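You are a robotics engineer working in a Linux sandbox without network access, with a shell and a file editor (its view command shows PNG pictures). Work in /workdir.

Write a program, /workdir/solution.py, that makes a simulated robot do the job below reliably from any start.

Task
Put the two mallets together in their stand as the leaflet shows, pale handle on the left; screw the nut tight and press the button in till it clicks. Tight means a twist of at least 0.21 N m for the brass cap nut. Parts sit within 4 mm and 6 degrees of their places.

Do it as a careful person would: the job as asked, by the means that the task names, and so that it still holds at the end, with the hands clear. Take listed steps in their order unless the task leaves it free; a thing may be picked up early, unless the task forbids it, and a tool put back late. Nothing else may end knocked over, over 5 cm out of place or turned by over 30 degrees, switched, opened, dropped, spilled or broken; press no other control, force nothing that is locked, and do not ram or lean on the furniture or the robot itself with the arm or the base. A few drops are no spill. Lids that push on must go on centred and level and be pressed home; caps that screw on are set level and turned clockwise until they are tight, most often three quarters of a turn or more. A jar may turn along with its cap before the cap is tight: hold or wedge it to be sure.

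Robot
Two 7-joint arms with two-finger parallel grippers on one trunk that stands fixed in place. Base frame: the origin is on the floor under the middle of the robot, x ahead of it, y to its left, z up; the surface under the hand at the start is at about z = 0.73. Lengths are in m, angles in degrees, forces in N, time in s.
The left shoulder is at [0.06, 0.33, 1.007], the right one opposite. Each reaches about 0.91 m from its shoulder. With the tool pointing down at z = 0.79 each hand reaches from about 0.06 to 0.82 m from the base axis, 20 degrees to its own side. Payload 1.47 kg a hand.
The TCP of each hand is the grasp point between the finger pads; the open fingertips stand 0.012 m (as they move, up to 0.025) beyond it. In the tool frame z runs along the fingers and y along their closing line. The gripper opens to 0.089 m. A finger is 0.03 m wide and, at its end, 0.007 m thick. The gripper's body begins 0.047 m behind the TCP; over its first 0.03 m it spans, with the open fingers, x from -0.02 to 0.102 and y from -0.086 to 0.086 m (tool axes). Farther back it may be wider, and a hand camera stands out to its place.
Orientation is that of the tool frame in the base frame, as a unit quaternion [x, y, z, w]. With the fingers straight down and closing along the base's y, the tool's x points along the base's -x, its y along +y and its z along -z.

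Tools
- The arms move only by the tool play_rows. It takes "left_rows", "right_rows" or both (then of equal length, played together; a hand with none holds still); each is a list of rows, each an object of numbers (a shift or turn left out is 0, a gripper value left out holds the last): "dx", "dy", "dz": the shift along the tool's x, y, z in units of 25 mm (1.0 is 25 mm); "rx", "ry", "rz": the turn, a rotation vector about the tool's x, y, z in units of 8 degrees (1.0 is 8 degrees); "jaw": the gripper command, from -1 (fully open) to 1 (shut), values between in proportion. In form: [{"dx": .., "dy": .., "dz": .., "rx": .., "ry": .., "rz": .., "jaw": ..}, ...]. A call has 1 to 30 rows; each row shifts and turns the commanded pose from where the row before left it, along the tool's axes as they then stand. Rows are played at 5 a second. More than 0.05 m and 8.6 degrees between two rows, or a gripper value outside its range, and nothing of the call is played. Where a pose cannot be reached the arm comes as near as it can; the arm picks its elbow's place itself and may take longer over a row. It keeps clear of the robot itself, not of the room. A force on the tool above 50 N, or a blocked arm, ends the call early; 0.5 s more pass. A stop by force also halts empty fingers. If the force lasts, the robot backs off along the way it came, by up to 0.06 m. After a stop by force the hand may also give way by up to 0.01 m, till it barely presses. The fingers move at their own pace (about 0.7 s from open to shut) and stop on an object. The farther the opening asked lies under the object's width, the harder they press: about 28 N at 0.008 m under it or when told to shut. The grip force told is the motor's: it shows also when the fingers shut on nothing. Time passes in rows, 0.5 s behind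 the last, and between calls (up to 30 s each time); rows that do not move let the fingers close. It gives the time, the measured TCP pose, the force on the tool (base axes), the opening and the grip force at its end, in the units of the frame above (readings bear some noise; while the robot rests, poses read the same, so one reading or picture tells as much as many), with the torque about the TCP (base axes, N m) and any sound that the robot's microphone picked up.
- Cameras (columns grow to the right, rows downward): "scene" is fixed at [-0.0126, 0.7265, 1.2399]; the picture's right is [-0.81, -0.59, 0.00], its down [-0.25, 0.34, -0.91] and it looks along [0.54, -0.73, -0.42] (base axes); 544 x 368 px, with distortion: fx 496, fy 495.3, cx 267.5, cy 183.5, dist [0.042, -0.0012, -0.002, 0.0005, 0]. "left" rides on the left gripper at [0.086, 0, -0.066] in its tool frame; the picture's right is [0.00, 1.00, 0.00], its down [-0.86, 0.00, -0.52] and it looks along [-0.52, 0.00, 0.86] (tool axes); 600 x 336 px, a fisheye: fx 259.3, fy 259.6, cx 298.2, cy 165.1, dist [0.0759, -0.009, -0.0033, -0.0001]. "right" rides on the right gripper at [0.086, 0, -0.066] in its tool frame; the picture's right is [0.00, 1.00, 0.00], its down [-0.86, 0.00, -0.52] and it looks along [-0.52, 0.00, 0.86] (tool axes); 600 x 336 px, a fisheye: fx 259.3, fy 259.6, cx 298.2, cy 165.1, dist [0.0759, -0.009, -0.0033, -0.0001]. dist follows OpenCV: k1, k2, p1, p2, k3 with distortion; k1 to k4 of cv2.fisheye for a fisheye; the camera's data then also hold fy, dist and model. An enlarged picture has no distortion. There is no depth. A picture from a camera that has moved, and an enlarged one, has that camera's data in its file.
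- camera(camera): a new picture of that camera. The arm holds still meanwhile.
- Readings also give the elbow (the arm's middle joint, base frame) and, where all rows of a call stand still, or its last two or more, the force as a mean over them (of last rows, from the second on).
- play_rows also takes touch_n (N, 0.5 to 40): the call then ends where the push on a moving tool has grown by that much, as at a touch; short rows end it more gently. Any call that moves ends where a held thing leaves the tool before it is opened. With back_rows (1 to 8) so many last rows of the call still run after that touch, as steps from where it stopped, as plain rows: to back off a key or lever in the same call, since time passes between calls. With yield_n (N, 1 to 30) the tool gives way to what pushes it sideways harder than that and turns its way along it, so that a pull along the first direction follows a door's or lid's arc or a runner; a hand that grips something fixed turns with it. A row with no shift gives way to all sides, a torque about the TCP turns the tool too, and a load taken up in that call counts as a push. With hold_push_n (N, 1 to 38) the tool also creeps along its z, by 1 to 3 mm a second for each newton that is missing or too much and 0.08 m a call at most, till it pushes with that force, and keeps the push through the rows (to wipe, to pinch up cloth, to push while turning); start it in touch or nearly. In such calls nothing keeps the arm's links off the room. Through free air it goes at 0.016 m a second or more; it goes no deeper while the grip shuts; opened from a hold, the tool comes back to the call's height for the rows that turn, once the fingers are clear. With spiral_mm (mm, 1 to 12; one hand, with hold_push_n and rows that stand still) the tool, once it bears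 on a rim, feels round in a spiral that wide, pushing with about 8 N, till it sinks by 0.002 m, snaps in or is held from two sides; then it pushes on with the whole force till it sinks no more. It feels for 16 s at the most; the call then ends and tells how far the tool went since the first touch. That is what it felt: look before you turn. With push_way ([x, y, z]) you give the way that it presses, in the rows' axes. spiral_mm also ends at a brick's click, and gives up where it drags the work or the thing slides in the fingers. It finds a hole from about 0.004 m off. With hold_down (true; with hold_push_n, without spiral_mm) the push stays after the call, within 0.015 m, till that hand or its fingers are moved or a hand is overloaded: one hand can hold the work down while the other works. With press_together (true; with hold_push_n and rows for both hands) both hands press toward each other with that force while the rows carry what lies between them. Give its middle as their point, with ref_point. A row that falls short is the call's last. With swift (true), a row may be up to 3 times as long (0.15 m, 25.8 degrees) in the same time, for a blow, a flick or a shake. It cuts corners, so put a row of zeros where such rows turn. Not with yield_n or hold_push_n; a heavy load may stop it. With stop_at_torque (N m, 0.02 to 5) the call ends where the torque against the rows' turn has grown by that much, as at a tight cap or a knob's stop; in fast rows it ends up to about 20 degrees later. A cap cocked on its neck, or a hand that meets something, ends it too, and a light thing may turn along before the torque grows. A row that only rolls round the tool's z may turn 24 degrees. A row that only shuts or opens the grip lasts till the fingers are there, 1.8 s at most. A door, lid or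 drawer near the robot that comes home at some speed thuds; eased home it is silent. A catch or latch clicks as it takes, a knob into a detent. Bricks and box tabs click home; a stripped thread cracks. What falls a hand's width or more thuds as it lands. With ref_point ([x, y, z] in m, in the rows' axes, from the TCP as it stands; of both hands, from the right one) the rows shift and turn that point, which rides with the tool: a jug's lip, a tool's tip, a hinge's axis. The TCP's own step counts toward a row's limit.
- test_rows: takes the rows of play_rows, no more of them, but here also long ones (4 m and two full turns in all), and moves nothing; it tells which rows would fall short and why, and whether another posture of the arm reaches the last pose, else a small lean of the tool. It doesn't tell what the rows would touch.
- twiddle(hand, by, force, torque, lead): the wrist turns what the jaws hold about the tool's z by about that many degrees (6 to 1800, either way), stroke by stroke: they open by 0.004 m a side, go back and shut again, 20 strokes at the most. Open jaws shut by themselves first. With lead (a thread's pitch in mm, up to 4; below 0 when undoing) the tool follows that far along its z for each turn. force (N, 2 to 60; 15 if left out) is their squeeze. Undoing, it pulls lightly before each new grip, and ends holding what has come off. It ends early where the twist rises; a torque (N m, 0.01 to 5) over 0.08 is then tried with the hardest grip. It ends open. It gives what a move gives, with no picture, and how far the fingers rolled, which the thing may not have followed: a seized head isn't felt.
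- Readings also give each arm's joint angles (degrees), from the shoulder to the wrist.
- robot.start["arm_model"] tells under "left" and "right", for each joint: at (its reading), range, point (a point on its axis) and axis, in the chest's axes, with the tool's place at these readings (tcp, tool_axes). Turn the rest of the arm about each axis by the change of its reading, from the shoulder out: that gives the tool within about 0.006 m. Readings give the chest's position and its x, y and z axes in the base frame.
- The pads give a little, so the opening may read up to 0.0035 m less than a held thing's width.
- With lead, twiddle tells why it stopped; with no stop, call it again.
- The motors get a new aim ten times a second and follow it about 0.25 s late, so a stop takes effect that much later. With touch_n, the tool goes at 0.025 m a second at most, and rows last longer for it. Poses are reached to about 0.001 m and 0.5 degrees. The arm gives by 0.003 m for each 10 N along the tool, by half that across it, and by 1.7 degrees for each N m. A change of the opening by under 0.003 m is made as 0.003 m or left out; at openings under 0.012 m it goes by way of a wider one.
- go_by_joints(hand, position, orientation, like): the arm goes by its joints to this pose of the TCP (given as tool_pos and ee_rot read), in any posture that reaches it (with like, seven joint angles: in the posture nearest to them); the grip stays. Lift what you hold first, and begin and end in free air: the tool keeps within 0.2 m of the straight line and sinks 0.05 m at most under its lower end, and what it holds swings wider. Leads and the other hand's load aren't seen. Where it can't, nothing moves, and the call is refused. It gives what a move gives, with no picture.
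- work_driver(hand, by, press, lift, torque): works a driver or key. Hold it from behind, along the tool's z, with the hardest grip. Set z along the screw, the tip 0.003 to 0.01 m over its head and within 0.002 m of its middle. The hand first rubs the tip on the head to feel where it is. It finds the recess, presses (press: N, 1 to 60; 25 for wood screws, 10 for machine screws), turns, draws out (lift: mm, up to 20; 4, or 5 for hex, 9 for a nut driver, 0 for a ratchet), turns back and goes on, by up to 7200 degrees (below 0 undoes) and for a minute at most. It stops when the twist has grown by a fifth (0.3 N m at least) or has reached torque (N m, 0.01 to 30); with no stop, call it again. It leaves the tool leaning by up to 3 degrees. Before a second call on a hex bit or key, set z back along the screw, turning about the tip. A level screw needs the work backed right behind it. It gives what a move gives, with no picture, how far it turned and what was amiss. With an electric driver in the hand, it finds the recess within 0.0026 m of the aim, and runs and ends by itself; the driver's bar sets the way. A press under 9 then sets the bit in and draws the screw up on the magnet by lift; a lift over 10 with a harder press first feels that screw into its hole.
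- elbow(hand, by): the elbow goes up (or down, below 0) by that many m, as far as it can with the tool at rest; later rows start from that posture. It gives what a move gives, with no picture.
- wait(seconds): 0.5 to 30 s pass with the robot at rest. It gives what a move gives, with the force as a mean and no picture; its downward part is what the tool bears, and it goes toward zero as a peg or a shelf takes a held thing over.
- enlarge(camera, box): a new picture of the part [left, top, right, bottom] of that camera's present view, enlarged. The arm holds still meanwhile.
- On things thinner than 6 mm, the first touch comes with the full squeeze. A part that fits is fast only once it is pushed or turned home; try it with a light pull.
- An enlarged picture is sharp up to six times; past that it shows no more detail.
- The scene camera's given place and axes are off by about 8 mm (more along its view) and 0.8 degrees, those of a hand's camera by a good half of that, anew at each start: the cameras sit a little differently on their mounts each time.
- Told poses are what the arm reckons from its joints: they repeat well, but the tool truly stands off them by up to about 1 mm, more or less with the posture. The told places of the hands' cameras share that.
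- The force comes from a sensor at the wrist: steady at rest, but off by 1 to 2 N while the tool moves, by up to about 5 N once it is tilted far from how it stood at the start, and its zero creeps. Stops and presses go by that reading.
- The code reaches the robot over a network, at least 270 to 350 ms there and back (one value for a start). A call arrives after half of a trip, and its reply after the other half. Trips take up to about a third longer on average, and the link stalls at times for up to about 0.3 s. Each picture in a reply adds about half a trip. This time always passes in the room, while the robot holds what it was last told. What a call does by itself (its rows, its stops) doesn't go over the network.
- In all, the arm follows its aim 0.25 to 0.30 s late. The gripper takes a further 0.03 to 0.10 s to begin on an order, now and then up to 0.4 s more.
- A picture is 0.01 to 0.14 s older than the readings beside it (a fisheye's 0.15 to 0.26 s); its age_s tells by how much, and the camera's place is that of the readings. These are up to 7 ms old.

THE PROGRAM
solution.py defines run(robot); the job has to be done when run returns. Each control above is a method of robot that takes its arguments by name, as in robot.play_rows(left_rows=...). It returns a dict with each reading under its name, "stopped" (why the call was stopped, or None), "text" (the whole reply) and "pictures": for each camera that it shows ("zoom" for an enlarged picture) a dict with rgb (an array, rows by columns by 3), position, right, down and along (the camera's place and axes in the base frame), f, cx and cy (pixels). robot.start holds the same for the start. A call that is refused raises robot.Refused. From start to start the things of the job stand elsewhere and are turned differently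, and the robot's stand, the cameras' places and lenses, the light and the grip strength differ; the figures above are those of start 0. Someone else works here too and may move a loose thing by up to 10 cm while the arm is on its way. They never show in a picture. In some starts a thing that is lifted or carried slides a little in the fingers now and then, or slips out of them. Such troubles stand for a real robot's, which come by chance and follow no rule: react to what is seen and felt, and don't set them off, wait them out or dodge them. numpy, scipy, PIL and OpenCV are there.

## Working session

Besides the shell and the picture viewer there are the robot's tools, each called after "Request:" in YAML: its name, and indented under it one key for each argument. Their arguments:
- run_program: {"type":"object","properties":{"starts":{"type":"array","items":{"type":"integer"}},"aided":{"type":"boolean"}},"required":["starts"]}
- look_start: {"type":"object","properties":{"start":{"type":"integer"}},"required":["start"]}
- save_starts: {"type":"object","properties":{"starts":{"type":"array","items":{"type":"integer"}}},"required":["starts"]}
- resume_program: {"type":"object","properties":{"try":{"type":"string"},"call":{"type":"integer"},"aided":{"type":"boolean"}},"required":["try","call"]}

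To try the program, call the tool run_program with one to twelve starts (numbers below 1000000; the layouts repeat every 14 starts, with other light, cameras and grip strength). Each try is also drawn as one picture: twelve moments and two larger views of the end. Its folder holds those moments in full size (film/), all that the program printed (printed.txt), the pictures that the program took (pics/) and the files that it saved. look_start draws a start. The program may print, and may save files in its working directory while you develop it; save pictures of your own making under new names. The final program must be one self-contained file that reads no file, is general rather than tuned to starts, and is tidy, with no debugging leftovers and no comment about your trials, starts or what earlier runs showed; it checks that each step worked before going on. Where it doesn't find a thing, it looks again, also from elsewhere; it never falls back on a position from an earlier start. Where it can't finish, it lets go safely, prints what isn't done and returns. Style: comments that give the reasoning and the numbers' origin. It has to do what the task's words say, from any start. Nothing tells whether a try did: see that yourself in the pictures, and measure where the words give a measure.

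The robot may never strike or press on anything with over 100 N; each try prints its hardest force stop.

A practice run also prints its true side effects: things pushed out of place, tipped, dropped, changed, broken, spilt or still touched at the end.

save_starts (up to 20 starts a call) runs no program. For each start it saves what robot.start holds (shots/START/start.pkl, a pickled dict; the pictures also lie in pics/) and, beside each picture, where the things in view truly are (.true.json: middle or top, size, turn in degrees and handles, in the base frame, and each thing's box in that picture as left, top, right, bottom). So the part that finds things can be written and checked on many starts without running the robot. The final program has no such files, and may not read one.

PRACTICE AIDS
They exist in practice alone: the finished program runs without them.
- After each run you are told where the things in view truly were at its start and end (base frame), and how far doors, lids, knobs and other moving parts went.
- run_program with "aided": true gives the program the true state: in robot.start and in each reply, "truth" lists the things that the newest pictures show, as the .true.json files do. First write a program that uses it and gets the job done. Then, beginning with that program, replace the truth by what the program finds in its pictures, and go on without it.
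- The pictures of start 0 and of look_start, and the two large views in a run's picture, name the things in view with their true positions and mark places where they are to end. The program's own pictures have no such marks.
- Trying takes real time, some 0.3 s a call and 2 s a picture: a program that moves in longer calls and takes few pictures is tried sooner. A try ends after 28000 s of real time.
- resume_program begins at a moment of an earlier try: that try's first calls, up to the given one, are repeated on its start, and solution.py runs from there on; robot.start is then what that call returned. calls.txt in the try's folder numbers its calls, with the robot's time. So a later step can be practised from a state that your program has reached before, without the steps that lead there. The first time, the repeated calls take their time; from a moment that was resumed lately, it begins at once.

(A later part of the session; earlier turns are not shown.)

```bash
cd /workdir/dev; cat p30_view.py; cat d_log.py; cat mkres.py; cat ../lg.sh; cat ../mk.sh
```

```text
# ---------------------------------------------------------------------------
# Pictures
# ---------------------------------------------------------------------------
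# Colours as (log red/green, log blue/green, log brightness): the first two less the table's, which cancels a
# camera's cast, the third against the picture's mean. Sheen, light and shade spread each material along a bent
# line; given are its widths in hue and in brightness, and its corners. All are read off pictures of the kit.
COLOURS = {
    "table": (0.04, 0.4, [(0.00, 0.00, 1.5), (0.01, -0.01, -2.0)]),
    "card": (0.035, 0.3, [(0.20, 0.06, 1.0), (0.23, 0.03, 0.0)]),
    "black": (0.045, 0.3, [(0.21, 0.05, -0.7), (0.25, 0.00, -2.5)]),
    "dark": (0.045, 0.3, [(0.35, 0.06, 0.1), (0.50, -0.16, -0.6), (0.55, -0.35, -1.2), (0.33, -0.18, -1.2)]),
    "brown": (0.045, 0.3, [(0.55, -0.14, 0.5), (0.66, -0.42, -0.3), (0.85, -0.82, -0.9)]),
    "pale": (0.045, 0.3, [(0.24, -0.11, 0.7), (0.45, -0.36, 0.0), (0.28, -0.27, -0.4)]),
    "brass": (0.08, 0.4, [(0.23, -0.42, 0.8), (0.43, -0.80, -0.2), (0.57, -1.21, -0.7)]),
}


def blocked(points, eye, shape, pose, margin):
    """Which lines of sight from the points to the eye pass closer to the shape than `margin`."""
    points, eye = apply(inv(pose), points), apply(inv(pose), eye)
    way, length = unit(eye - points), np.linalg.norm(eye - points, axis=1)
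    nearest = np.clip(((shape.middle - points) * way).sum(1), 0, length)
    run, end = np.maximum(nearest - shape.radius, 0), np.minimum(nearest + shape.radius, length)
    going = np.linalg.norm(points + nearest[:, None] * way - shape.middle, axis=1) < shape.radius + margin
    hit = np.zeros(len(points), bool)
    while going.any():
        # Each step is as long as the free room around the last point, so nothing is jumped over.
        room = shape.distance(points[going] + run[going, None] * way[going], holes=True) - margin
        hit[going] = room < 0
        run[going] += np.maximum(room, 2 * MM)
        going &= ~hit & (run < end)
    return hit


class Lens:
    def __init__(self, picture):
        self.f = np.array([picture["f"], picture.get("fy", picture["f"])])
        self.centre, self.size = np.array([picture["cx"], picture["cy"]]), np.array(picture["rgb"].shape[1::-1])
        self.dist = picture["dist"] if picture.get("model") == "fisheye" else None

    def project(self, q):
        """Pixels of points given in the camera's axes."""
        if self.dist is None:
            return q[..., :2] / np.maximum(q[..., 2:], 1e-3) * self.f + self.centre
        r = np.hypot(q[..., 0], q[..., 1]) + 1e-12
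        t = np.minimum(np.arctan2(r, q[..., 2]), 1.5)
        return q[..., :2] * (t * np.polyval([*self.dist[::-1], 1], t * t) / r)[..., None] * self.f + self.centre


class Camera:
    """A hand's camera. `seat` is its told pose on the tool; `mount` and `table_hue` are learnt."""

    def __init__(self, picture, tool):
        self.lens, self.seat = Lens(picture), inv(tool) @ told_pose(picture)
        self.mount, self.table_hue = np.eye(4), None


class View:
    """A picture, its camera, and the hand that was in front of that camera."""

    def __init__(self, picture, camera, tool, gap):
        self.camera, self.tool, self.hand = camera, tool, Shape(*finger_bodies(gap), palm_bodies()[0])
        self.lens, self.told = Lens(picture), told_pose(picture)
        self.smooth = cv2.GaussianBlur(np.asarray(picture["rgb"], np.float32), (0, 0), 0.8)
        # A fisheye leaves the corners black.
        self.lit = cv2.erode((self.smooth.max(2) > (-1 if self.lens.dist is None else 9)).astype(np.float32), np.ones((3, 3)))
        self.likeness = {}
        self.take_mount()

    def take_mount(self):
        """Place the camera by its mount as known now, and mark the pixels that the hand leaves free."""
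        self.pose = self.told @ self.camera.mount
        self.back, self.eye = inv(self.pose), self.pose[:3, 3]
        self.free = self.lit.copy()
        for body in self.hand.bodies:
            self.paint_out(self.free, apply(self.tool @ body.frame, body.skin(15 * MM)))

    def paint_out(self, mask, points):
        """Clear the part of `mask` that the points span."""
        points = points[apply(self.back, points)[:, 2] > 0.02]
        if len(points) > 3:
            outline = cv2.convexHull(np.clip(self.project(points), -5000, 5000).astype(np.int32))
            cv2.fillConvexPoly(mask, outline, 0)
            cv2.polylines(mask, [outline], True, 0, 7)

    def scale(self, point):
        """Pixels per metre at that point."""
        return self.lens.f[0] / norm(point - self.eye)

    def project(self, points):
        return self.lens.project(apply(self.back, points))

    def sample(self, image, pixels):
        """Values of `image` at any array of pixels; zero outside the picture."""
        flat = pixels.reshape(-1, 2).astype(np.float32)
        padded = np.vstack([flat, np.zeros((512 - len(flat) % 512, 2), np.float32)]).reshape(-1, 512, 2)
        values = cv2.remap(image, padded, None, cv2.INTER_LINEAR)
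        return values.reshape((-1,) + image.shape[2:])[:len(flat)].reshape(pixels.shape[:-1] + image.shape[2:])

    def sees(self, points, others):
        """Which points lie in the picture, hidden neither by the hand nor by the other things."""
        seen = self.sample(self.lit, self.project(points)) > 0.99
        for shape, pose, margin in [(self.hand, self.tool, 0.8 * MM)] + [(t.shape, t.pose, -0.3 * MM) for t in others]:
            seen[seen] = ~blocked(points[seen], self.eye, shape, pose, margin)
        return seen

    def hue(self):
        """Log red/green and log blue/green of each pixel; the added 4 calms the grain of dark pixels."""
        log = np.log(self.smooth + 4)
        return log[..., [0, 2]] - log[..., [1]]

    def made_of(self, stuff):
        """For each pixel, how likely it shows that material."""
        if not self.likeness:
            level = self.smooth.mean(2) + 4
            colour = np.dstack([self.hue() - self.camera.table_hue, np.log(level / level[self.free > 0].mean())])
            for name, (hue_width, level_width, corners) in COLOURS.items():
                widths, off = np.float32([hue_width, hue_width, level_width]), np.inf
                corners = np.float32(corners) / widths
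                for corner, line in zip(corners, np.diff(corners, axis=0)):
                    apart = colour / widths - corner
                    along = np.clip(apart @ line / (line @ line), 0, 1)
                    off = np.minimum(off, ((apart - along[..., None] * line) ** 2).sum(2))
                self.likeness[name] = np.exp(-0.5 * off).astype(np.float32)
            # A pixel 2.5 widths off every line is likelier something else.
            total = sum(self.likeness.values()) + np.exp(-0.5 * 2.5 ** 2).astype(np.float32)
            self.likeness = {name: p / total for name, p in self.likeness.items()}
        return self.likeness[stuff]

    def colour_share(self, thing, others):
        """How much of what should be visible of the thing has its colour."""
        stuff = thing.shape.bodies[0].stuff
        skin = thing.shape.skin(3 * MM, stuff)
        points = apply(thing.pose, skin[thing.shape.in_sight(skin, apply(inv(thing.pose), self.eye))])
        points = points[self.sees(points, others)]
        return self.sample(self.made_of(stuff), self.project(points)).sum() / max(len(points), 10)


def mark(colour, edges):
    """How well pictures bear a thing out, from 0 to 2: both its colour and its edges have to be there."""
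    return 2 * np.sqrt(max(colour, 0) * edges)


def told_pose(picture):
    T = shift(picture["position"])
    T[:3, :3] = Rotation.from_matrix(np.array([picture["right"], picture["down"], picture["along"]], float).T).as_matrix()
    return T


def grid(middle, half, step):
    """A level grid of points about `middle`, x along the first axis."""
    xs, ys = (np.arange(-int(h / step), int(h / step) + 1) * step for h in np.broadcast_to(half, 2))
    return middle + xs[:, None, None] * X + ys[None, :, None] * Y


def search(views, shape, pose, half, turns, count=1):
    """Slide the shape's silhouette over the views, up to `half` from `pose` and turned by each of `turns`.

    A place scores by how much more of the shape's colour lies inside the silhouette than in a band around
    it. Returns the `count` best places as (score, pose)."""
    stuff, middle = shape.bodies[0].stuff, apply(pose, shape.middle)
    step = float(np.clip(shape.radius / 16, 1.2 * MM, 3 * MM))
    if np.max(half) > 0.1:
        step *= 1.6
    skin, band = shape.skin(step, stuff), int(round((4 * MM + shape.radius / 30) / step))
    pad = int(1.4 * shape.radius / step) + band
    cells = grid(middle, np.add(half, pad * step), step)
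    layers = []
    for view in views:
        pixels = view.project(cells)
        free = view.sample(view.free, pixels)
        if free.any():
            # The silhouette is drawn for the spot of the searched area that lies nearest under the camera.
            spot = middle + np.r_[np.clip((view.eye - middle)[:2], np.negative(half), half), 0]
            layers.append((np.dstack([free * view.sample(view.made_of(stuff), pixels), free]), view.eye - spot))
    best, best_turn = np.zeros(cells.shape[:2]), np.zeros(cells.shape[:2])
    for degrees in turns if layers else ():
        points = apply(turn(Z, degrees), apply(pose, skin) - middle)
        inside = around = 0
        for layer, eye in layers:
            flat = eye[:2] + (points[:, :2] - eye[:2]) * (eye[2] / np.maximum(eye[2] - points[:, 2:], 0.02))
            body = np.zeros((2 * pad + 1, 2 * pad + 1), np.float32)
            body[tuple(np.clip(np.round(flat / step).astype(int) + pad, 0, 2 * pad).T)] = 1
            body = cv2.morphologyEx(body, cv2.MORPH_CLOSE, np.ones((3, 3)))
            rim = cv2.dilate(body, cv2.getStructuringElement(cv2.MORPH_ELLIPSE, (2 * band + 1,) * 2)) - body
            inside = inside + cv2.filter2D(layer, -1, body / body.sum(), borderType=cv2.BORDER_CONSTANT)
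            around = around + cv2.filter2D(layer, -1, rim / rim.sum(), borderType=cv2.BORDER_CONSTANT)
        # A silhouette that is mostly out of sight cannot score fully.
        score = inside[..., 0] / np.maximum(inside[..., 1], 0.7) - around[..., 0] / np.maximum(around[..., 1], 0.3)
        best_turn[score > best] = degrees
        best = np.maximum(best, score)
    best, best_turn, cells = (a[pad:-pad, pad:-pad] for a in (best, best_turn, cells))
    found = []
    for _ in range(count):
        i = np.unravel_index(best.argmax(), best.shape)
        found.append((best[i], shift(cells[i]) @ turn(Z, best_turn[i]) @ shift(-middle) @ pose))
        best[np.linalg.norm(cells - cells[i], axis=2) < 25 * MM] = 0
    return found


class Outline:
    """The edges that a shape should show in one view, and the picture's edges across them."""

    def __init__(self, view, shape, pose, reach, others):
        self.view = view
        scale = view.scale(apply(pose, shape.middle))
        points, tangents = shape.edges(apply(inv(pose), view.eye), max(3 / scale, shape.radius / 45))
        pixels = view.project(apply(pose, points))
        along = unit(view.project(apply(pose, points + 1e-4 * tangents)) - pixels)
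        seen = view.sees(apply(pose, points), others)
        self.points, self.pixels, along = points[seen], pixels[seen], along[seen]
        self.across = along[:, ::-1] * [1, -1]
        self.scale, half = scale, int(reach * scale) + 4
        self.steps = np.arange(-half + 1, half)
        if not len(self.points):
            self.strength = self.found = np.zeros((0, len(self.steps)))
            return
        line = self.pixels[:, None] + np.arange(-half, half + 1)[:, None] * self.across[:, None]
        colour = np.mean([view.sample(view.smooth, line + k * along[:, None]) for k in (-1.5, 0, 1.5)], axis=0)
        change = colour[:, 2:] - colour[:, :-2]
        # A change of hue counts double: grain and shade change only the brightness.
        level = cv2.blur(colour, (7, 1))[:, 1:-1] + 12
        shade = (change * level).sum(2, keepdims=True) / (level * level).sum(2, keepdims=True)
        hue = np.linalg.norm(change - shade * level, axis=2) / np.linalg.norm(level, axis=2)
        slope = np.hypot(shade[..., 0], 2.5 * hue)
        free = view.sample(view.lit, line) > 0.99
        raw = np.linalg.norm(change, axis=2)
        left, right = np.roll(raw, 1, 1), np.roll(raw, -1, 1)
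        peak = (raw > left) & (raw >= right) & free[:, 2:] & free[:, :-2]
        peak[:, [0, -1]] = False
        self.found = self.steps + 0.5 * (left - right) / np.minimum(left + right - 2 * raw, -1e-6) * peak
        # Saturating, so that one glaring edge does not outvote the many ordinary ones.
        self.strength = peak * slope ** 2 / (slope ** 2 + 0.12 ** 2)

    def offsets(self, pose):
        """How far (pixels) each model edge lies across from where it was sampled."""
        return ((self.view.project(apply(pose, self.points)) - self.pixels) * self.across).sum(1)

    def match(self, offsets, width):
        """The likeliest picture edge for each model edge, and its weight."""
        weight = self.strength * np.exp(-0.5 * ((self.found - offsets[:, None]) / width) ** 2)
        best = weight.argmax(1)
        rows = np.arange(len(best))
        return self.found[rows, best], weight[rows, best]


def fit(views, things, move, spread, reach, others=(), start=None):
    """Fit move(v), by which the things have moved together, to edges up to `reach` off; v has the prior
    deviations `spread`. Returns v, and for each thing the share of its visible edges that the pictures confirm."""
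    def poses(v):
        return move(v) @ np.array([t.pose for t in things])

    spread = np.array(spread, float)
    v = np.zeros(len(spread)) if start is None else np.array(start, float)
    for width in (reach, reach / 2.5, 0):
        placed = [Placed(t.shape, T) for t, T in zip(things, poses(v))]
        outlines = [(k, Outline(view, t.shape, t.pose, 2 * width, [*others, *placed[:k], *placed[k + 1:]]))
                    for view in views for k, t in enumerate(placed)]
        outlines = [(k, o) for k, o in outlines if len(o.points) > 12]
        for narrow in (1, 0.8, 0.6, 0.5, 0.4):
            pose, nudged = poses(v), [poses(v + d) for d in np.diag(spread * 1e-3)]
            A, b = np.eye(len(v)), -v / spread
            for k, o in outlines:
                now = o.offsets(pose[k])
                J = np.array([o.offsets(T[k]) - now for T in nudged]).T * 1e3
                found, weight = o.match(now, max(1.2, width * narrow * o.scale))
                A, b = A + J.T @ (weight[:, None] * J), b + J.T @ (weight * (found - now))
            v = v + np.linalg.solve(A, b) * spread
    pose, support = poses(v), [[] for _ in things]
    for k, o in outlines:
        support[k] += list(o.match(o.offsets(pose[k]), max(1.2, 0.35 * MM * o.scale))[1])
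    return v, np.array([np.mean(weights or 0) for weights in support])


# ---- development logging (not part of the final program)
import pickle, time, traceback, sys
np.set_printoptions(precision=4, suppress=True, linewidth=170)
LOG = open('log.txt', 'w'); REC = []; TRUTH = {}; CALLS = [0]; NOW = [0.0]
def L(*a):
    print(f'[{CALLS[0]} {NOW[0]:.0f}s cpu{time.process_time():.0f}]', *a, file=LOG, flush=True)
_print = print
class Proxy:
    def __init__(self, robot):
        self._r = robot; self.start = robot.start; self.Refused = robot.Refused
    def __getattr__(self, name):
        f = getattr(self._r, name)
        def call(**k):
            try:
                r = f(**k)
            except self.Refused as e:
                L('  REFUSED', name, str(e)[:300], {x: np.round(v, 3).tolist() for x, v in k.items() if x in ('position', 'orientation', 'like')}, [np.round(np.degrees(a.q)) for a in JOB[0].arms]); raise
            CALLS[0] += 1; NOW[0] = r.get('time_s', NOW[0])
            tl = r.get('truth', []) or []
            for t in tl:
                TRUTH[t['name']] = [u for u in tl if u['name'] == t['name']]
            side = k.get('hand') or k.get('camera') or ('left' if 'left_rows' in k else 'right')
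            a = {x: (len(v) if x.endswith('rows') else v) for x, v in k.items() if x not in ('position', 'orientation', 'like', 'hand', 'camera', 'push_way')}
            if side + '_tool_pos' in r:
                if r.get('heard') or 'left the tool' in (r.get('stopped') or ''): L('   EVENT', name, side, np.array(r[side + '_tool_pos']), r.get('heard'), (r.get('stopped') or '')[:70])
                L('  ', name, side, a, np.array(r[side + '_tool_pos']), (np.round(r[side + '_joint angles']), *(['DEVIATES', np.round(k['like'])] if np.abs(np.subtract(k['like'], r[side + '_joint angles'])).max() > 25 else [])) if name == 'go_by_joints' else '', 'F', r.get(side + '_wrist_force'), 'M', r.get(side + '_moment'), 'gap', r.get(side + '_finger_gap'), r.get(side + '_gripper_force'), (r.get('stopped') or '')[:110], r.get('heard') or '', r.get('fingers rolled') or '')
            else:
                L('  ', name, side, a)
            return r
        return call
_vi = View.__init__
def _init(self, picture, camera, tool, gap):
    _vi(self, picture, camera, tool, gap); self.n = len(REC)
    REC.append(dict(pic=picture, tool=tool, gap=gap, side=camera.side, mount=camera.mount, hue=camera.table_hue, call=CALLS[0], truth=dict(TRUTH),
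                    poses={t.name: t.pose for t in JOB[0].bench.things} if JOB else None,
                    load={a.side: (a.load.name, a.load_pose) for a in JOB[0].arms if a.load} if JOB else None))
View.__init__ = _init
_ai = Arm.__init__
def _init2(self, robot, side, *a):
    _ai(self, robot, side, *a); self.camera.side = side
Arm.__init__ = _init2
JOB = []; LASTVIEW = [None]
_photo = Arm.photo
def _ph(self, *a, **k):
    LASTVIEW[0] = _photo(self, *a, **k); return LASTVIEW[0]
Arm.photo = _ph
def overlay(tag, things):
    view = LASTVIEW[0]
    im = np.ascontiguousarray(np.asarray(REC[view.n]['pic']['rgb'])[..., ::-1].astype(np.uint8))
    for t in things:
        if t.pose is None: continue
        p, _ = t.shape.edges(apply(inv(t.pose), view.eye), 4 / view.scale(apply(t.pose, t.shape.middle))); P = apply(t.pose, p); P = P[view.sees(P, [o for o in things if o is not t and o.pose is not None])]
        for u in np.round(view.project(P)).astype(int):
            if 0 <= u[0] < im.shape[1] and 0 <= u[1] < im.shape[0]: im[u[1], u[0]] = (0, 255, 0)
    cv2.putText(im, f'{CALLS[0]} {tag}', (5, 20), 0, 0.6, (255, 255, 255), 2)
    cv2.imwrite(f'ov{CALLS[0]:04d}.png', im)
_fit = fit; FITS = []
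def fit(*a, **k):
    r = _fit(*a, **k); FITS.append(r); return r
_mark = mark; MARK = [None]
def mark(c, e):
    MARK[0] = f'mark {_mark(c, e):.2f} (c{c:.2f} e{e:.2f})'; return _mark(c, e)
TN = {'pale handle': 'pale studded handle', 'brown handle': 'brown bored handle', 'dark head': 'dark tapered head', 'cross head': 'pale cross head', 'cap nut': 'brass cap nut', 'button': 'dark wooden button'}
def tr(name, mid):
    c = [t for n, ts in TRUTH.items() for t in ts if 'centre' in t and (n == TN.get(name, name) or ('ferrule' in name and 'ferrule' in n))]
    if not c: return ''
    t = min(c, key=lambda t: norm(np.array(t['centre']) - mid))
    return f" truth-err {np.round((mid - np.array(t['centre'])) * 1000, 1)} tilt {t.get('tilt')}"
def desc(x):
    if isinstance(x, Step): return x.part.name
    if isinstance(x, Thing): return x.name
    if isinstance(x, Arm): return x.side
    if isinstance(x, Seat): return f'seat({x.part.name} {x.pose[:3, 3]})'
    if isinstance(x, Plan): return f'plan({x.cost:.2f} {x.arm and x.arm.side} tilt {x.way is not None and round(angle(x.way[-1][:3, 2], -Z))} at {x.grasp is not None and np.round(inv(x.grasp)[:3, 3] * 1000, 1)})'
    if isinstance(x, np.ndarray): return str(x[:3, 3]) if x.shape == (4, 4) else str(x.shape if x.size > 8 else x)
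    if isinstance(x, (tuple, list)): return '(' + ', '.join(map(desc, x[:6])) + ')'
    if isinstance(x, float): return f'{x:.4f}'
    return str(x)[:40]
def dump():
    j = JOB[0]; b = j.bench; ix = lambda t: b.things.index(t)
    pickle.dump(dict(poses=[t.pose for t in b.things], clutter=b.clutter.astype(np.float16), corner=b.corner, bare=b.bare, readings=dict((k, v) for k, v in j.left.readings.items() if k.startswith(('left_', 'right_'))),
                     load=[(a.load and ix(a.load), a.load_pose, a.origin, a.camera.mount, a.camera.table_hue) for a in j.arms], mounted=[ix(t) for t in j.mounted], done=[ix(t) for t in j.done],
                     leans=list(j.leans.values()), travel=TRAVEL[-1:], stocks=j.stocks), open(f'dbg{CALLS[0]:04d}.pkl', 'wb'))
TRAVEL = []; _route = Arm.route
def _rt(self, goal, shunned, count, spare):
    t = time.process_time(); TRAVEL.append((self.side, goal)); r = _route(self, goal, shunned, count, spare)
    if r is None or time.process_time() - t > 3: L('   ROUTE', self.side, np.round(np.degrees(self.q)), np.round(np.degrees(goal)), count, spare, r is not None and len(r), f'{time.process_time() - t:.1f}s')
    return r
Arm.route = _rt
def traced(cls, name):
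    f = getattr(cls, name)
    def g(self, *a, **k):
        L('>', name, *map(desc, a)); FITS.clear()
        try:
            r = f(self, *a, **k)
        except Setback as e:
            if not hasattr(e, 'logged'): L('< SETBACK', name, e); e.logged = 1; dump()
            if name == 'measure_load': L('   fits', MARK[0], np.round(max(FITS, key=lambda f: f[1][0])[0], 1)); overlay('FAILED load', [Placed(a[0].load.shape, a[0].pose @ a[0].load_pose)])
            raise
        if name == 'measure_load':
            v, s = max(FITS, key=lambda f: f[1][0]); P = a[0].pose @ a[0].load_pose
            L('   LOAD', a[0].load.name, MARK[0], np.round(v, 1), len(FITS), tr(a[0].load.name, apply(P, a[0].load.shape.middle))); overlay(f'load {s[0]:.2f}', [Placed(a[0].load.shape, P)])
        elif name == 'measure_stack':
            N = [f for f in FITS if len(f[0]) == 6]; ONE = [f for f in FITS if len(f[0]) == 1]; v, s = max(N, key=lambda f: f[1].sum() + f[1][-1] - np.maximum(np.abs(f[0][:3]) - 4, 0).sum()); st = [x.part for x in self.stack(a[1])]
            L('   STACK', a[1].name, r, MARK[0], np.round(v, 1), np.round(s, 2), ONE and np.round(max(ONE, key=lambda f: f[1][0])[0], 1), 'lean', np.round(np.degrees(a[1].pose[:2, 2]), 2), tr(st[-1].name, st[-1].middle) if st else ''); overlay(f'stack {np.round(s, 2)}', st + ([Placed(a[0].load.shape, a[0].pose @ a[0].load_pose)] if a[0].load else []))
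        elif name in ('take_stock', 'survey'):
            for t in self.bench.things: L('   ', t.name, t.pose is not None and (t.middle, round(heading(t.pose[:3, 0])), round(angle(t.pose[:3, 2], Z)), tr(t.name, t.middle)))
        elif r is not None: L('<', name, desc(r))
        return r
    setattr(cls, name, g)
for _n in dir(Job):
    if not _n.startswith('_') and _n not in ('straight', 'stack', 'on_axis', 'seat', 'check_hold', 'as_before', 'run', 'holds', 'to_do', 'is_home', 'askew', 'mount', 'stop_steadying', 'let_go') and callable(getattr(Job, _n)) and not getattr(getattr(Job, _n), 'quiet', 0): traced(Job, _n)
_ex = Bench.examine
def _examine(self, thing, views, pose, *a):
    r = _ex(self, thing, views, pose, *a)
    if len(views) == 1 and isinstance(thing, Part):
        L('   EXAMINE', thing.name, MARK[0], 'moved', np.round((apply(r[1], thing.shape.middle) - apply(pose, thing.shape.middle)) * 1000, 1), tr(thing.name, apply(r[1], thing.shape.middle))); overlay(f'examine {r[0]:.2f}', [Placed(thing.shape, r[1])])
    return r
Bench.examine = _examine
_ad = Bench.adopt
def _adopt(self, found):
    _ad(self, found)
    L('   MARKS', [(t.name, float(round(m, 2)), t.pose is p) for m, p, t in sorted(found, key=lambda f: -f[0]) if m > 0.7])
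Bench.adopt = _adopt
_ji = Job.__init__
def _jinit(self, robot):
    _ji(self, robot); JOB.append(self)
Job.__init__ = _jinit
_run = run
def run(robot):
    try:
        _run(Proxy(robot))
    except Exception:
        L(traceback.format_exc()); print(traceback.format_exc()[-600:])
    finally:
        L('end'); print('calls', CALLS[0], 'time', NOW[0], 'cpu', round(time.process_time()))
        pickle.dump(dict(rec=REC, start=JOB[0].left.robot.start if JOB else robot.start), open('rec.pkl', 'wb'))
# mkres.py run call : d_res.py restores the job's knowledge of that moment (for resume_program)
import sys,pickle,base64,numpy as np
d=pickle.load(open(f'/workdir/runs/{sys.argv[1]}/dbg{int(sys.argv[2]):04d}.pkl','rb'))
for k in ('clutter','readings','travel','corner'): d.pop(k)
d['bare']=np.packbits(d['bare'])
open('d_res.py','w').write(f'''

import base64
_ji2 = Job.__init__
def _resume(self, robot):
    robot.start = dict(robot.start, pictures={{s: robot._r.camera(camera=s)['pictures'][s] for s in ('left', 'right')}})
    _ji2(self, robot); d = pickle.loads(base64.b64decode({base64.b64encode(pickle.dumps(d))!r})); b = self.bench; T = b.things
    for t, p in zip(T, d['poses']): t.pose = p
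    b.bare = np.unpackbits(d['bare'])[:b.bare.size].reshape(b.bare.shape).astype(bool); b.set_clutter(np.zeros(b.bare.shape))
    for a, (l, lp, o, m, h) in zip(self.arms, d['load']): a.load, a.load_pose, a.origin, a.camera.mount, a.camera.table_hue = l and T[l], lp, o, m, h
    self.mounted = {{T[i] for i in d['mounted']}}; self.done = {{T[i] for i in d['done']}}; self.leans = dict(zip(self.leans, d['leans'])); self.stocks = d['stocks']; self.calibrated = True
Job.__init__ = _resume
''')
#!/bin/bash
# lg.sh run : the log without single calls
d=/workdir/runs/$1; grep -v "\]    \(go_by_joints\|enlarge\|play_rows\|wait\|MARKS\)" $d/log.txt | grep -v "False$\|> \(measure_\|present\|reach_for\|bring\|leave\|prepare\|lower\|take \|withdraw\|free_hands\|attempt\)\|< \(present\|reach_for\)\|\] *\(cradle\|stand\|leaflet\) " | sed 's/np.float64//g; s/array//g; s/ cpu[0-9]*//; s/functools.*//; s/truth-err/err/; s/  */ /g' | cut -c1-${2:-200}
#!/bin/bash
cd /workdir/dev; cat p[0-9][0-9]_*.py "$@" > ../solution.py; python3 -m py_compile ../solution.py
```

```bash
cd /workdir/dev; cat p40_arm.py
```

```text
# ---------------------------------------------------------------------------
# The arms
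# ---------------------------------------------------------------------------
# With the wrist bent back toward its stop at -95 degrees, go_by_joints may refuse or swing the elbow far out.
# So over the last 60 degrees the arm is led by rows.
BENT_BACK = np.radians(-35)


class Setback(Exception):
    """A step did not go as planned; the message tells what was seen or felt."""


class NoWay(Setback):
    """An arm cannot get to where it should go; it has touched nothing."""


class Chain:
    """An arm's kinematics, from the model that the robot gives. Joint angles are in radians."""

    def __init__(self, start, side):
        model, chest = start["arm_model"][side], shift(start["chest position"])
        chest[:3, :3] = Rotation.from_matrix(np.transpose(start["chest axes"])).as_matrix()
        self.at, (self.low, self.high) = np.radians(model["at"]), np.radians(model["range"]).T
        self.points, self.axes = apply(chest, model["point"]), unit(model["axis"]) @ chest[:3, :3].T
        self.tool = chest @ shift(model["tcp"])
        self.tool[:3, :3] = chest[:3, :3] @ Rotation.from_matrix(np.transpose(model["tool_axes"])).as_matrix()
        # The elbow is straight at 23 degrees; the arm itself stops short of that, so stay 15 degrees off.
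        self.low[3] = np.radians(38)
        self.low[[4, 5, 6]] += np.radians(8)
        self.high[[3, 4, 5, 6]] -= np.radians(8)
        # First guesses for the inverse: postures with the elbow up and the hand over the table.
        guesses = np.radians(np.random.default_rng(0).uniform(
            (-80, -60, 0, 40, -165, -85, -165), (80, 80, 0, 170, 165, 165, 165), (150000, 7)))
        poses = self.forward(guesses)[0]
        useful = (poses[:, 0, 3] > 0.3) & (np.abs(poses[:, 2, 3] - TABLE - 0.2) < 0.25) & (poses[:, 2, 2] < 0.2)
        self.guesses, self.tree = guesses[useful], cKDTree(self.key(poses[useful]))

    @staticmethod
    def key(poses):
        return np.c_[poses[:, :3, 3], 0.15 * poses[:, :3, 0], 0.25 * poses[:, :3, 2]]

    def forward(self, q):
        """For a stack of postures: the tool poses, and a point on each joint's axis with that axis."""
        R, t, points, axes = np.eye(3), np.zeros(3), [], []
        for j in range(7):
            points.append(np.broadcast_to(R @ self.points[j] + t, (len(q), 3)))
            axes.append(np.broadcast_to(R @ self.axes[j], (len(q), 3)))
            K, a = np.cross(np.eye(3), self.axes[j]), (q[:, j] - self.at[j])[:, None, None]
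            R = R @ (np.eye(3) + np.sin(a) * K + (1 - np.cos(a)) * (K @ K))
            t = points[-1] - R @ self.points[j]
        T = np.tile(np.eye(4), (len(q), 1, 1))
        T[:, :3, :3], T[:, :3, 3] = R, t
        return T @ self.tool, np.stack(points, 1), np.stack(axes, 1)

    def jacobian(self, q):
        """The tool poses, and how each joint moves the tool; a radian of turn counts as 0.3 m."""
        T, points, axes = self.forward(q)
        return T, np.concatenate([np.cross(axes, T[:, None, :3, 3] - points), 0.3 * axes], 2)

    def solve(self, poses, q, rounds=24):
        """Postures near q for a stack of poses (damped least squares), and which of them get there."""
        for i in range(rounds):
            T, J = self.jacobian(q)
            twist = Rotation.from_matrix(poses[:, :3, :3] @ T[:, :3, :3].transpose(0, 2, 1)).as_rotvec()
            error = np.c_[poses[:, :3, 3] - T[:, :3, 3], 0.3 * twist]
            # The spare freedom is spent on keeping the elbow up.
            drift = -0.4 * q * np.eye(7)[2] * (i < rounds - 6)
            wanted = error - (drift[:, None] @ J)[:, 0]
            move = drift + (J @ np.linalg.solve(J.transpose(0, 2, 1) @ J + 2e-4 * np.eye(6), wanted[..., None]))[..., 0]
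            q = np.clip(q + move / np.maximum(1, np.abs(move).max(1, keepdims=True) / 0.35), self.low, self.high)
        return q, np.linalg.norm(error, axis=1) < 0.7 * MM

    def ease(self, q):
        """How readily the tool moves in its stiffest direction (m a radian), over the least that will do: the
        robot refuses ways that pass below 0.01, close to a singular posture, and 0.018 leaves a margin."""
        return np.linalg.svd(self.jacobian(q)[1], compute_uv=False)[:, -1] / 0.018

    def strain(self, q):
        """How ill a posture lends itself to straight moves: near a stop, or near a singular one."""
        stop, ease = np.degrees(np.minimum(q - self.low, self.high - q)), self.ease(q)
        return np.where(ease < 1, np.inf, np.exp(-stop / 10).sum(1) + np.exp(1 - ease) + 0.3 * np.abs(q[:, 2]))

    def links(self, q):
        """Balls (centres and radii) that cover the arm from the shoulder to the flange."""
        T, points, _ = self.forward(q)
        line = np.stack([points[:, 1], points[:, 3], points[:, 5], apply(T, [-0.247 * Z])[:, 0], apply(T, [-0.19 * Z])[:, 0]], 1)
        balls = [(line[:, i] + s * (line[:, i + 1] - line[:, i]), radius)
                 for i, (count, radius) in enumerate(((4, 0.08), (8, 0.07), (3, 0.058), (3, 0.048)))
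                 for s in np.linspace(0, 1, count)]
        return np.stack([b[0] for b in balls], 1), np.array([b[1] for b in balls])


class Arm:
    def __init__(self, robot, side, readings, bench):
        self.robot, self.side, self.readings, self.bench = robot, side, readings, bench
        self.chain = Chain(robot.start, side)
        self.camera = Camera(robot.start["pictures"][side], self.pose)
        self.outward, self.random = 1 if side == "left" else -1, np.random.default_rng(0)
        self.load = self.load_pose = None       # the part in the fingers, and its pose in the tool frame
        self.origin = None                      # the pose from which that part was taken
        self.other = self.way_back = None       # the other arm; the pose to which a steadying hand withdraws

    # --- readings
    def call(self, control, **arguments):
        try:
            return self.note(getattr(self.robot, control)(**arguments))
        except self.robot.Refused as refusal:
            raise Setback(f"the {self.side} arm refused a call: {refusal}")

    def note(self, reply):
        self.readings.update({k: v for k, v in reply.items() if k.startswith(("left_", "right_"))})
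        if self.load and f"({self.side} hand): the held thing left" in (reply.get("stopped") or ""):
            part, self.load = self.load, None
            raise Setback(f"the {part.name} slipped out of the fingers")
        return reply

    def reading(self, name):
        return self.readings[f"{self.side}_{name}"]

    @property
    def pose(self):
        T = shift(self.reading("tool_pos"))
        T[:3, :3] = Rotation.from_quat(self.reading("ee_rot")).as_matrix()
        return T

    @property
    def q(self):
        return np.radians(self.reading("joint angles"))

    @property
    def gap(self):
        return self.reading("finger_gap")

    def photo(self, points=None):
        """An enlarged picture of these points; without points, of the widest square."""
        size = self.camera.lens.size
        low, high = (size - size[1]) / 2, (size + size[1]) / 2
        if points is not None:
            pixels = self.camera.lens.project(apply(inv(self.pose @ self.camera.seat @ self.camera.mount), points))
            middle = np.clip((pixels.min(0) + pixels.max(0)) / 2, 50, size - 50)
            half = np.clip(np.ptp(pixels, axis=0).max() / 2 + 8, 50, size[1] / 2)
            low, high = np.maximum(middle - half, 0), np.minimum(middle + half, size)
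        reply = self.call("enlarge", camera=self.side, box=[int(v) for v in (*low, *high)])
        return View(reply["pictures"]["zoom"], self.camera, self.pose, self.gap)

    # --- plain moves
    def play(self, rows, **options):
        return self.call("play_rows", **{f"{self.side}_rows": rows}, **options)

    def follow(self, way, **options):
        """Move from the pose that is read now through these. Only a move that feels its way may be stopped."""
        # Rows count in 25 mm and 8 degrees.
        rows = [dict(zip(("dx", "dy", "dz", "rx", "ry", "rz"), map(float, np.r_[T[:3, 3] / 0.025, rotvec(T) / 8])))
                for T in (inv(a) @ b for a, b in zip([self.pose, *way], way))]
        for i in range(0, len(rows), 30):
            stopped = self.play(rows[i:i + 30], **options)["stopped"]
            if stopped and not options:
                raise Setback(f"the {self.side} arm was {stopped}")
            if stopped:
                return True
        return False

    def slide(self, target, step=20 * MM, **options):
        start = self.pose
        far, degrees = norm(target[:3, 3] - start[:3, 3]), norm(rotvec(inv(start) @ target))
        count = max(1, int(np.ceil(max(far / step, degrees / 6))))
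        return self.follow([blend(start, target, (i + 1) / count) for i in range(count)], **options)

    def rise(self, height):
        self.slide(shift(height * Z) @ self.pose)

    def settle(self, target, point):
        """Correct until `point` (tool frame) is within 0.5 mm of its aim; a move alone scatters by 1 mm."""
        for _ in range(4):
            if norm(apply(self.pose, point) - apply(target, point)) < 0.5 * MM:
                return
            self.slide(target)
        if norm(apply(self.pose, point) - apply(target, point)) > 2.5 * MM:
            raise Setback(f"the {self.side} arm falls short of its aim")

    def grip(self, gap):
        if abs(gap - self.gap) > 2 * MM:
            self.play([{"jaw": float(np.clip(1 - 2 * gap / FULL_GAP, -1, 1))}])

    def down(self):
        return [float(v) for v in self.pose[:3, :3].T @ -Z]

    def press(self, newtons, rows, **options):
        """Push straight down with that force for so many rows."""
        return self.play([{}] * rows, hold_push_n=newtons, push_way=self.down(), **options)

    # --- room
    def hand_room(self, poses, gap, load=None, spare=0.0, ignore=()):
        """Room (see Bench.room) around the hand at each pose; `load` is points that ride with it."""
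        points, radii = hand_skin(round(gap / MM))
        if load is not None:
            points, radii = np.vstack([points, load]), np.r_[radii, np.zeros(len(load))]
        spare = np.broadcast_to(spare, len(poses))[:, None]
        return np.concatenate([self.bench.room(apply(poses[i:i + 100], points), radii + spare[i:i + 100], ignore)
                               for i in range(0, len(poses), 100)])

    def balls(self, q):
        """Balls that cover the arm, the gripper and the camera."""
        centres, radii = self.chain.links(q)
        hand = np.array([(0, 0, 5), (0, 35, -45), (0, -35, -45), (0, 0, -100), (0, 0, -150), (92, 0, -84)]) * MM
        return (np.concatenate([centres, apply(self.chain.forward(q)[0], hand)], 1),
                np.r_[radii, np.array([32, 42, 42, 62, 55, 30]) * MM])

    def arm_room(self, q, beside=None):
        """Room around the arm's links in each posture, with the other arm in the posture `beside`."""
        room = self.bench.room(*self.chain.links(q))
        if beside is not None:
            (mine, radii), (theirs, their_radii) = self.balls(q), self.other.balls(beside[None])
            apart = np.linalg.norm(mine[:, :, None] - theirs[0], axis=3) - radii[:, None] - their_radii
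            room = np.minimum(room, apart.min((1, 2)) / (30 * MM))
        return room

    def postures(self, ways, beside=None):
        """For each way (tool poses passed in straight moves): the best posture at its first pose, and a cost."""
        ways, tries = np.array(ways), 4
        q = self.chain.guesses[self.chain.tree.query(self.chain.key(ways[:, 0]), tries)[1].ravel()]
        ways, cost = np.repeat(ways, tries, 0), np.zeros(len(q))
        for k in range(ways.shape[1]):
            alive = np.flatnonzero(np.isfinite(cost))
            if not len(alive):
                break
            solved, reached = self.chain.solve(ways[alive, k], q[alive], 12 if k else 24)
            room = self.arm_room(solved, beside)
            # A joint that has to swing far on so short a way would make the arm flip over.
            reached &= (room >= 0) & ((k == 0) | (np.abs(solved - q[alive]).max(1) < np.radians(45)))
            cost[alive] = np.where(reached, np.maximum(cost[alive], self.chain.strain(solved) + 1 - room), np.inf)
            q[alive] = solved
            if k == 0:
                first = q.copy()
        # A wrist that stays near the middle of its ranges needs no wide swings from one job to the next.
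        cost = (cost + 0.12 * np.abs(first[:, [4, 6]]).sum(1)).reshape(-1, tries)
        pick = cost.argmin(1)
        return first.reshape(-1, tries, 7)[np.arange(len(pick)), pick], cost.min(1)

    # --- long moves
    def load_points(self):
        return None if self.load is None else apply(self.load_pose, self.load.shape.hull)

    def route(self, goal, shunned, count, spare):
        """Postures that lead to `goal` in straight joint moves, by way of some of `count` random ones, or None.

        The hand keeps `spare` more room than usual on its way, and the arm keeps off the `shunned` postures."""
        start = self.q
        # The hand stays off the robot's body, and a load, which may slip, well over the table.
        least_x = min(self.bench.front() + 0.09 if self.load else 0.42, *self.chain.forward(np.array([start, goal]))[0][:, 0, 3] - 0.01)

        # An arm that begins nearer to something than it should has 25 degrees in which to get clear.
        owed = 1.2 * min(self.arm_room(start[None], self.other.q)[0], 0)

        def free(q):
            poses, left = self.chain.forward(q)[0], np.maximum(1 - np.degrees(np.abs(q - start).max(1)) / 25, 0)
            # The hand may leave and arrive close to things, but has to gain 2 mm of room with each degree.
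            on = np.degrees(np.minimum(np.abs(q - start).max(1), np.abs(q - goal).max(1)))
            clear = (self.arm_room(q, self.other.q) >= owed * left) & (self.chain.ease(q) >= np.minimum(on / 15, 1))
            for posture in shunned:
                clear &= np.degrees(np.abs(q - posture).max(1)) > np.minimum(on, 12)
            if clear.any():
                clear &= self.hand_room(poses, self.gap, self.load_points(), np.minimum(on * 2 * MM, spare)) >= 0
            return (clear | (on < 1.5)) & (poses[:, 0, 3] > least_x)

        # Waypoints lie about the direct way, mostly higher and drawn in; the first ones just lift the hand off.
        lifts = np.radians([(0, -up, 0, bend, 0, 0, 0) for up in (8, 18) for bend in (0, 15)])
        scatter = np.radians(self.random.normal((0, -15, 0, 12, 0, 0, 0), (15, 15, 0, 18, 40, 25, 25), (count, 7)))
        nodes = start + np.outer(np.clip(self.random.uniform(-0.5, 1.5, count), 0, 1), goal - start)
        nodes = np.vstack([start + lifts, goal + lifts, nodes + scatter * self.random.uniform(0.2, 1.2, (count, 1))])
        nodes = np.clip(nodes, self.chain.low, self.chain.high)
        nodes = np.vstack([start, goal, nodes[free(nodes)]])
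        length = np.linalg.norm((nodes[:, None] - nodes) * (2, 2, 1, 2, 1, 1, 0.5), axis=2) + 0.4
        if self.load:
            # A load is carried no higher than it need be: 0.1 m too high counts as a radian of detour.
            heights = self.chain.forward(nodes)[0][:, 2, 3]
            length += 10 * np.maximum(heights - heights[:2].max(), 0)
        # Only the legs of the shortest way are tested, until one is found that is free all along.
        passed = set()
        while len(passed) < 60:
            total, before = shortest_path(length, indices=0, return_predecessors=True)
            if not np.isfinite(total[1]):
                break
            path = [1]
            while path[0] != 0:
                path.insert(0, before[path[0]])
            for a, b in (leg for leg in zip(path, path[1:]) if leg not in passed):
                if not free(np.linspace(nodes[a], nodes[b], int(np.degrees(np.abs(nodes[a] - nodes[b]).max()) / 2) + 2)).all():
                    length[a, b] = length[b, a] = np.inf
                    break
                passed.add((a, b))
            else:
                return nodes[path]
        return None

    def swing(self, posture, pose):
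        """One straight move of the joints. Returns False if the robot refuses it."""
        if posture[5] < BENT_BACK - 0.01:
            # A row may go 50 mm and 8.6 degrees; the model's error needs some of that.
            way = self.chain.forward(np.linspace(self.q, posture, 41))[0]
            longest = max(max(norm(T[:3, 3]) / 0.035, norm(rotvec(T)) / 6) for T in np.linalg.inv(way[:-1]) @ way[1:])
            way = self.chain.forward(np.linspace(self.q, posture, int(40 * longest) + 2))[0]
            return not self.follow([*way[1:-1], pose])
        try:
            reply = self.robot.go_by_joints(hand=self.side, position=pose[:3, 3].tolist(), like=np.degrees(posture).tolist(),
                                            orientation=Rotation.from_matrix(pose[:3, :3]).as_quat().tolist())
        except self.robot.Refused:
            return False
        if self.note(reply)["stopped"]:
            raise Setback(f"the {self.side} arm was {reply['stopped']}")
        return True

    def travel(self, pose, posture):
        """Go to the pose by the joints, in legs so short that the robot takes each of them straight."""
        shunned = []
        for count, spare in ((30, 25 * MM), (60, 25 * MM), (60, 15 * MM), (90, 6 * MM)):
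            path = self.route(posture, shunned, count * (2 if self.load else 1), spare)
            if path is None:
                continue
            legs = []
            for a, b in zip(path, path[1:]):
                shares = np.linspace(0, 1, int(np.abs((b - a)[:6]).max() / np.radians(70)) + 2)[1:]
                if b[5] < BENT_BACK < a[5]:
                    shares = np.sort([*shares, (BENT_BACK - a[5]) / (b[5] - a[5])])
                legs += [a + share * (b - a) for share in shares]
            for q, T in zip(legs, [*self.chain.forward(np.array(legs))[0][:-1], pose]):
                if not self.swing(q, T):
                    shunned.append((self.q + q) / 2)
                    break
                if np.abs(self.q - q).max() > np.radians(50 if T is pose else 20):
                    # The robot has chosen another posture, for which the rest of the way was not tested.
                    break
            else:
                return
        raise NoWay(f"the {self.side} arm finds no free way")

    def go_to_one_of(self, poses, costs):
        """Travel to the cheapest of the poses that is within reach and has room."""
        poses = np.array(poses)
        q, strain = self.postures(poses[:, None], self.other.q)
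        costs = costs + strain + 0.1 * np.abs(q - self.q).sum(1)
        roomy = (i for i in np.argsort(costs)[:np.isfinite(costs).sum()]
                 if self.hand_room(poses[i:i + 1], self.gap, self.load_points(), 15 * MM)[0] >= 0)
        for i in itertools.islice(roomy, 3):
            with contextlib.suppress(NoWay):
                return self.travel(poses[i], q[i])
        raise NoWay(f"the {self.side} arm cannot get to where it should wait or look from")

    def rest_pose(self):
        """Drawn back to its own side, high, and out of the other arm's way."""
        return shift([0.36, 0.36 * self.outward, TABLE + 0.33]) @ leaning(0, 20)

    def at_rest(self):
        return norm(self.pose[:3, 3] - self.rest_pose()[:3, 3]) < 0.01

    def rest(self):
        if not self.at_rest():
            self.go_to_one_of([self.rest_pose()], 0)

    def viewpoint(self, point, distance, bearing, tilt, roll):
        """The tool pose from which the camera faces `point`, `tilt` off the vertical toward `bearing`.

        With no roll the fingers show on the robot's side of the picture."""
        camera = turn(Z, bearing) @ turn(Y, -tilt) @ turn(X, 180) @ turn(Z, 90 + roll) @ shift(-distance * Z)
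        return shift(point) @ camera @ inv(self.camera.seat)

    def bearing(self, point):
        return heading(point - self.chain.points[0])


def leaning(bearing, tilt):
    """The tool pointing `tilt` off straight down toward `bearing`, with its camera on the upper side."""
    return turn(Z, bearing) @ turn(Y, -tilt) @ turn(X, 180)
```

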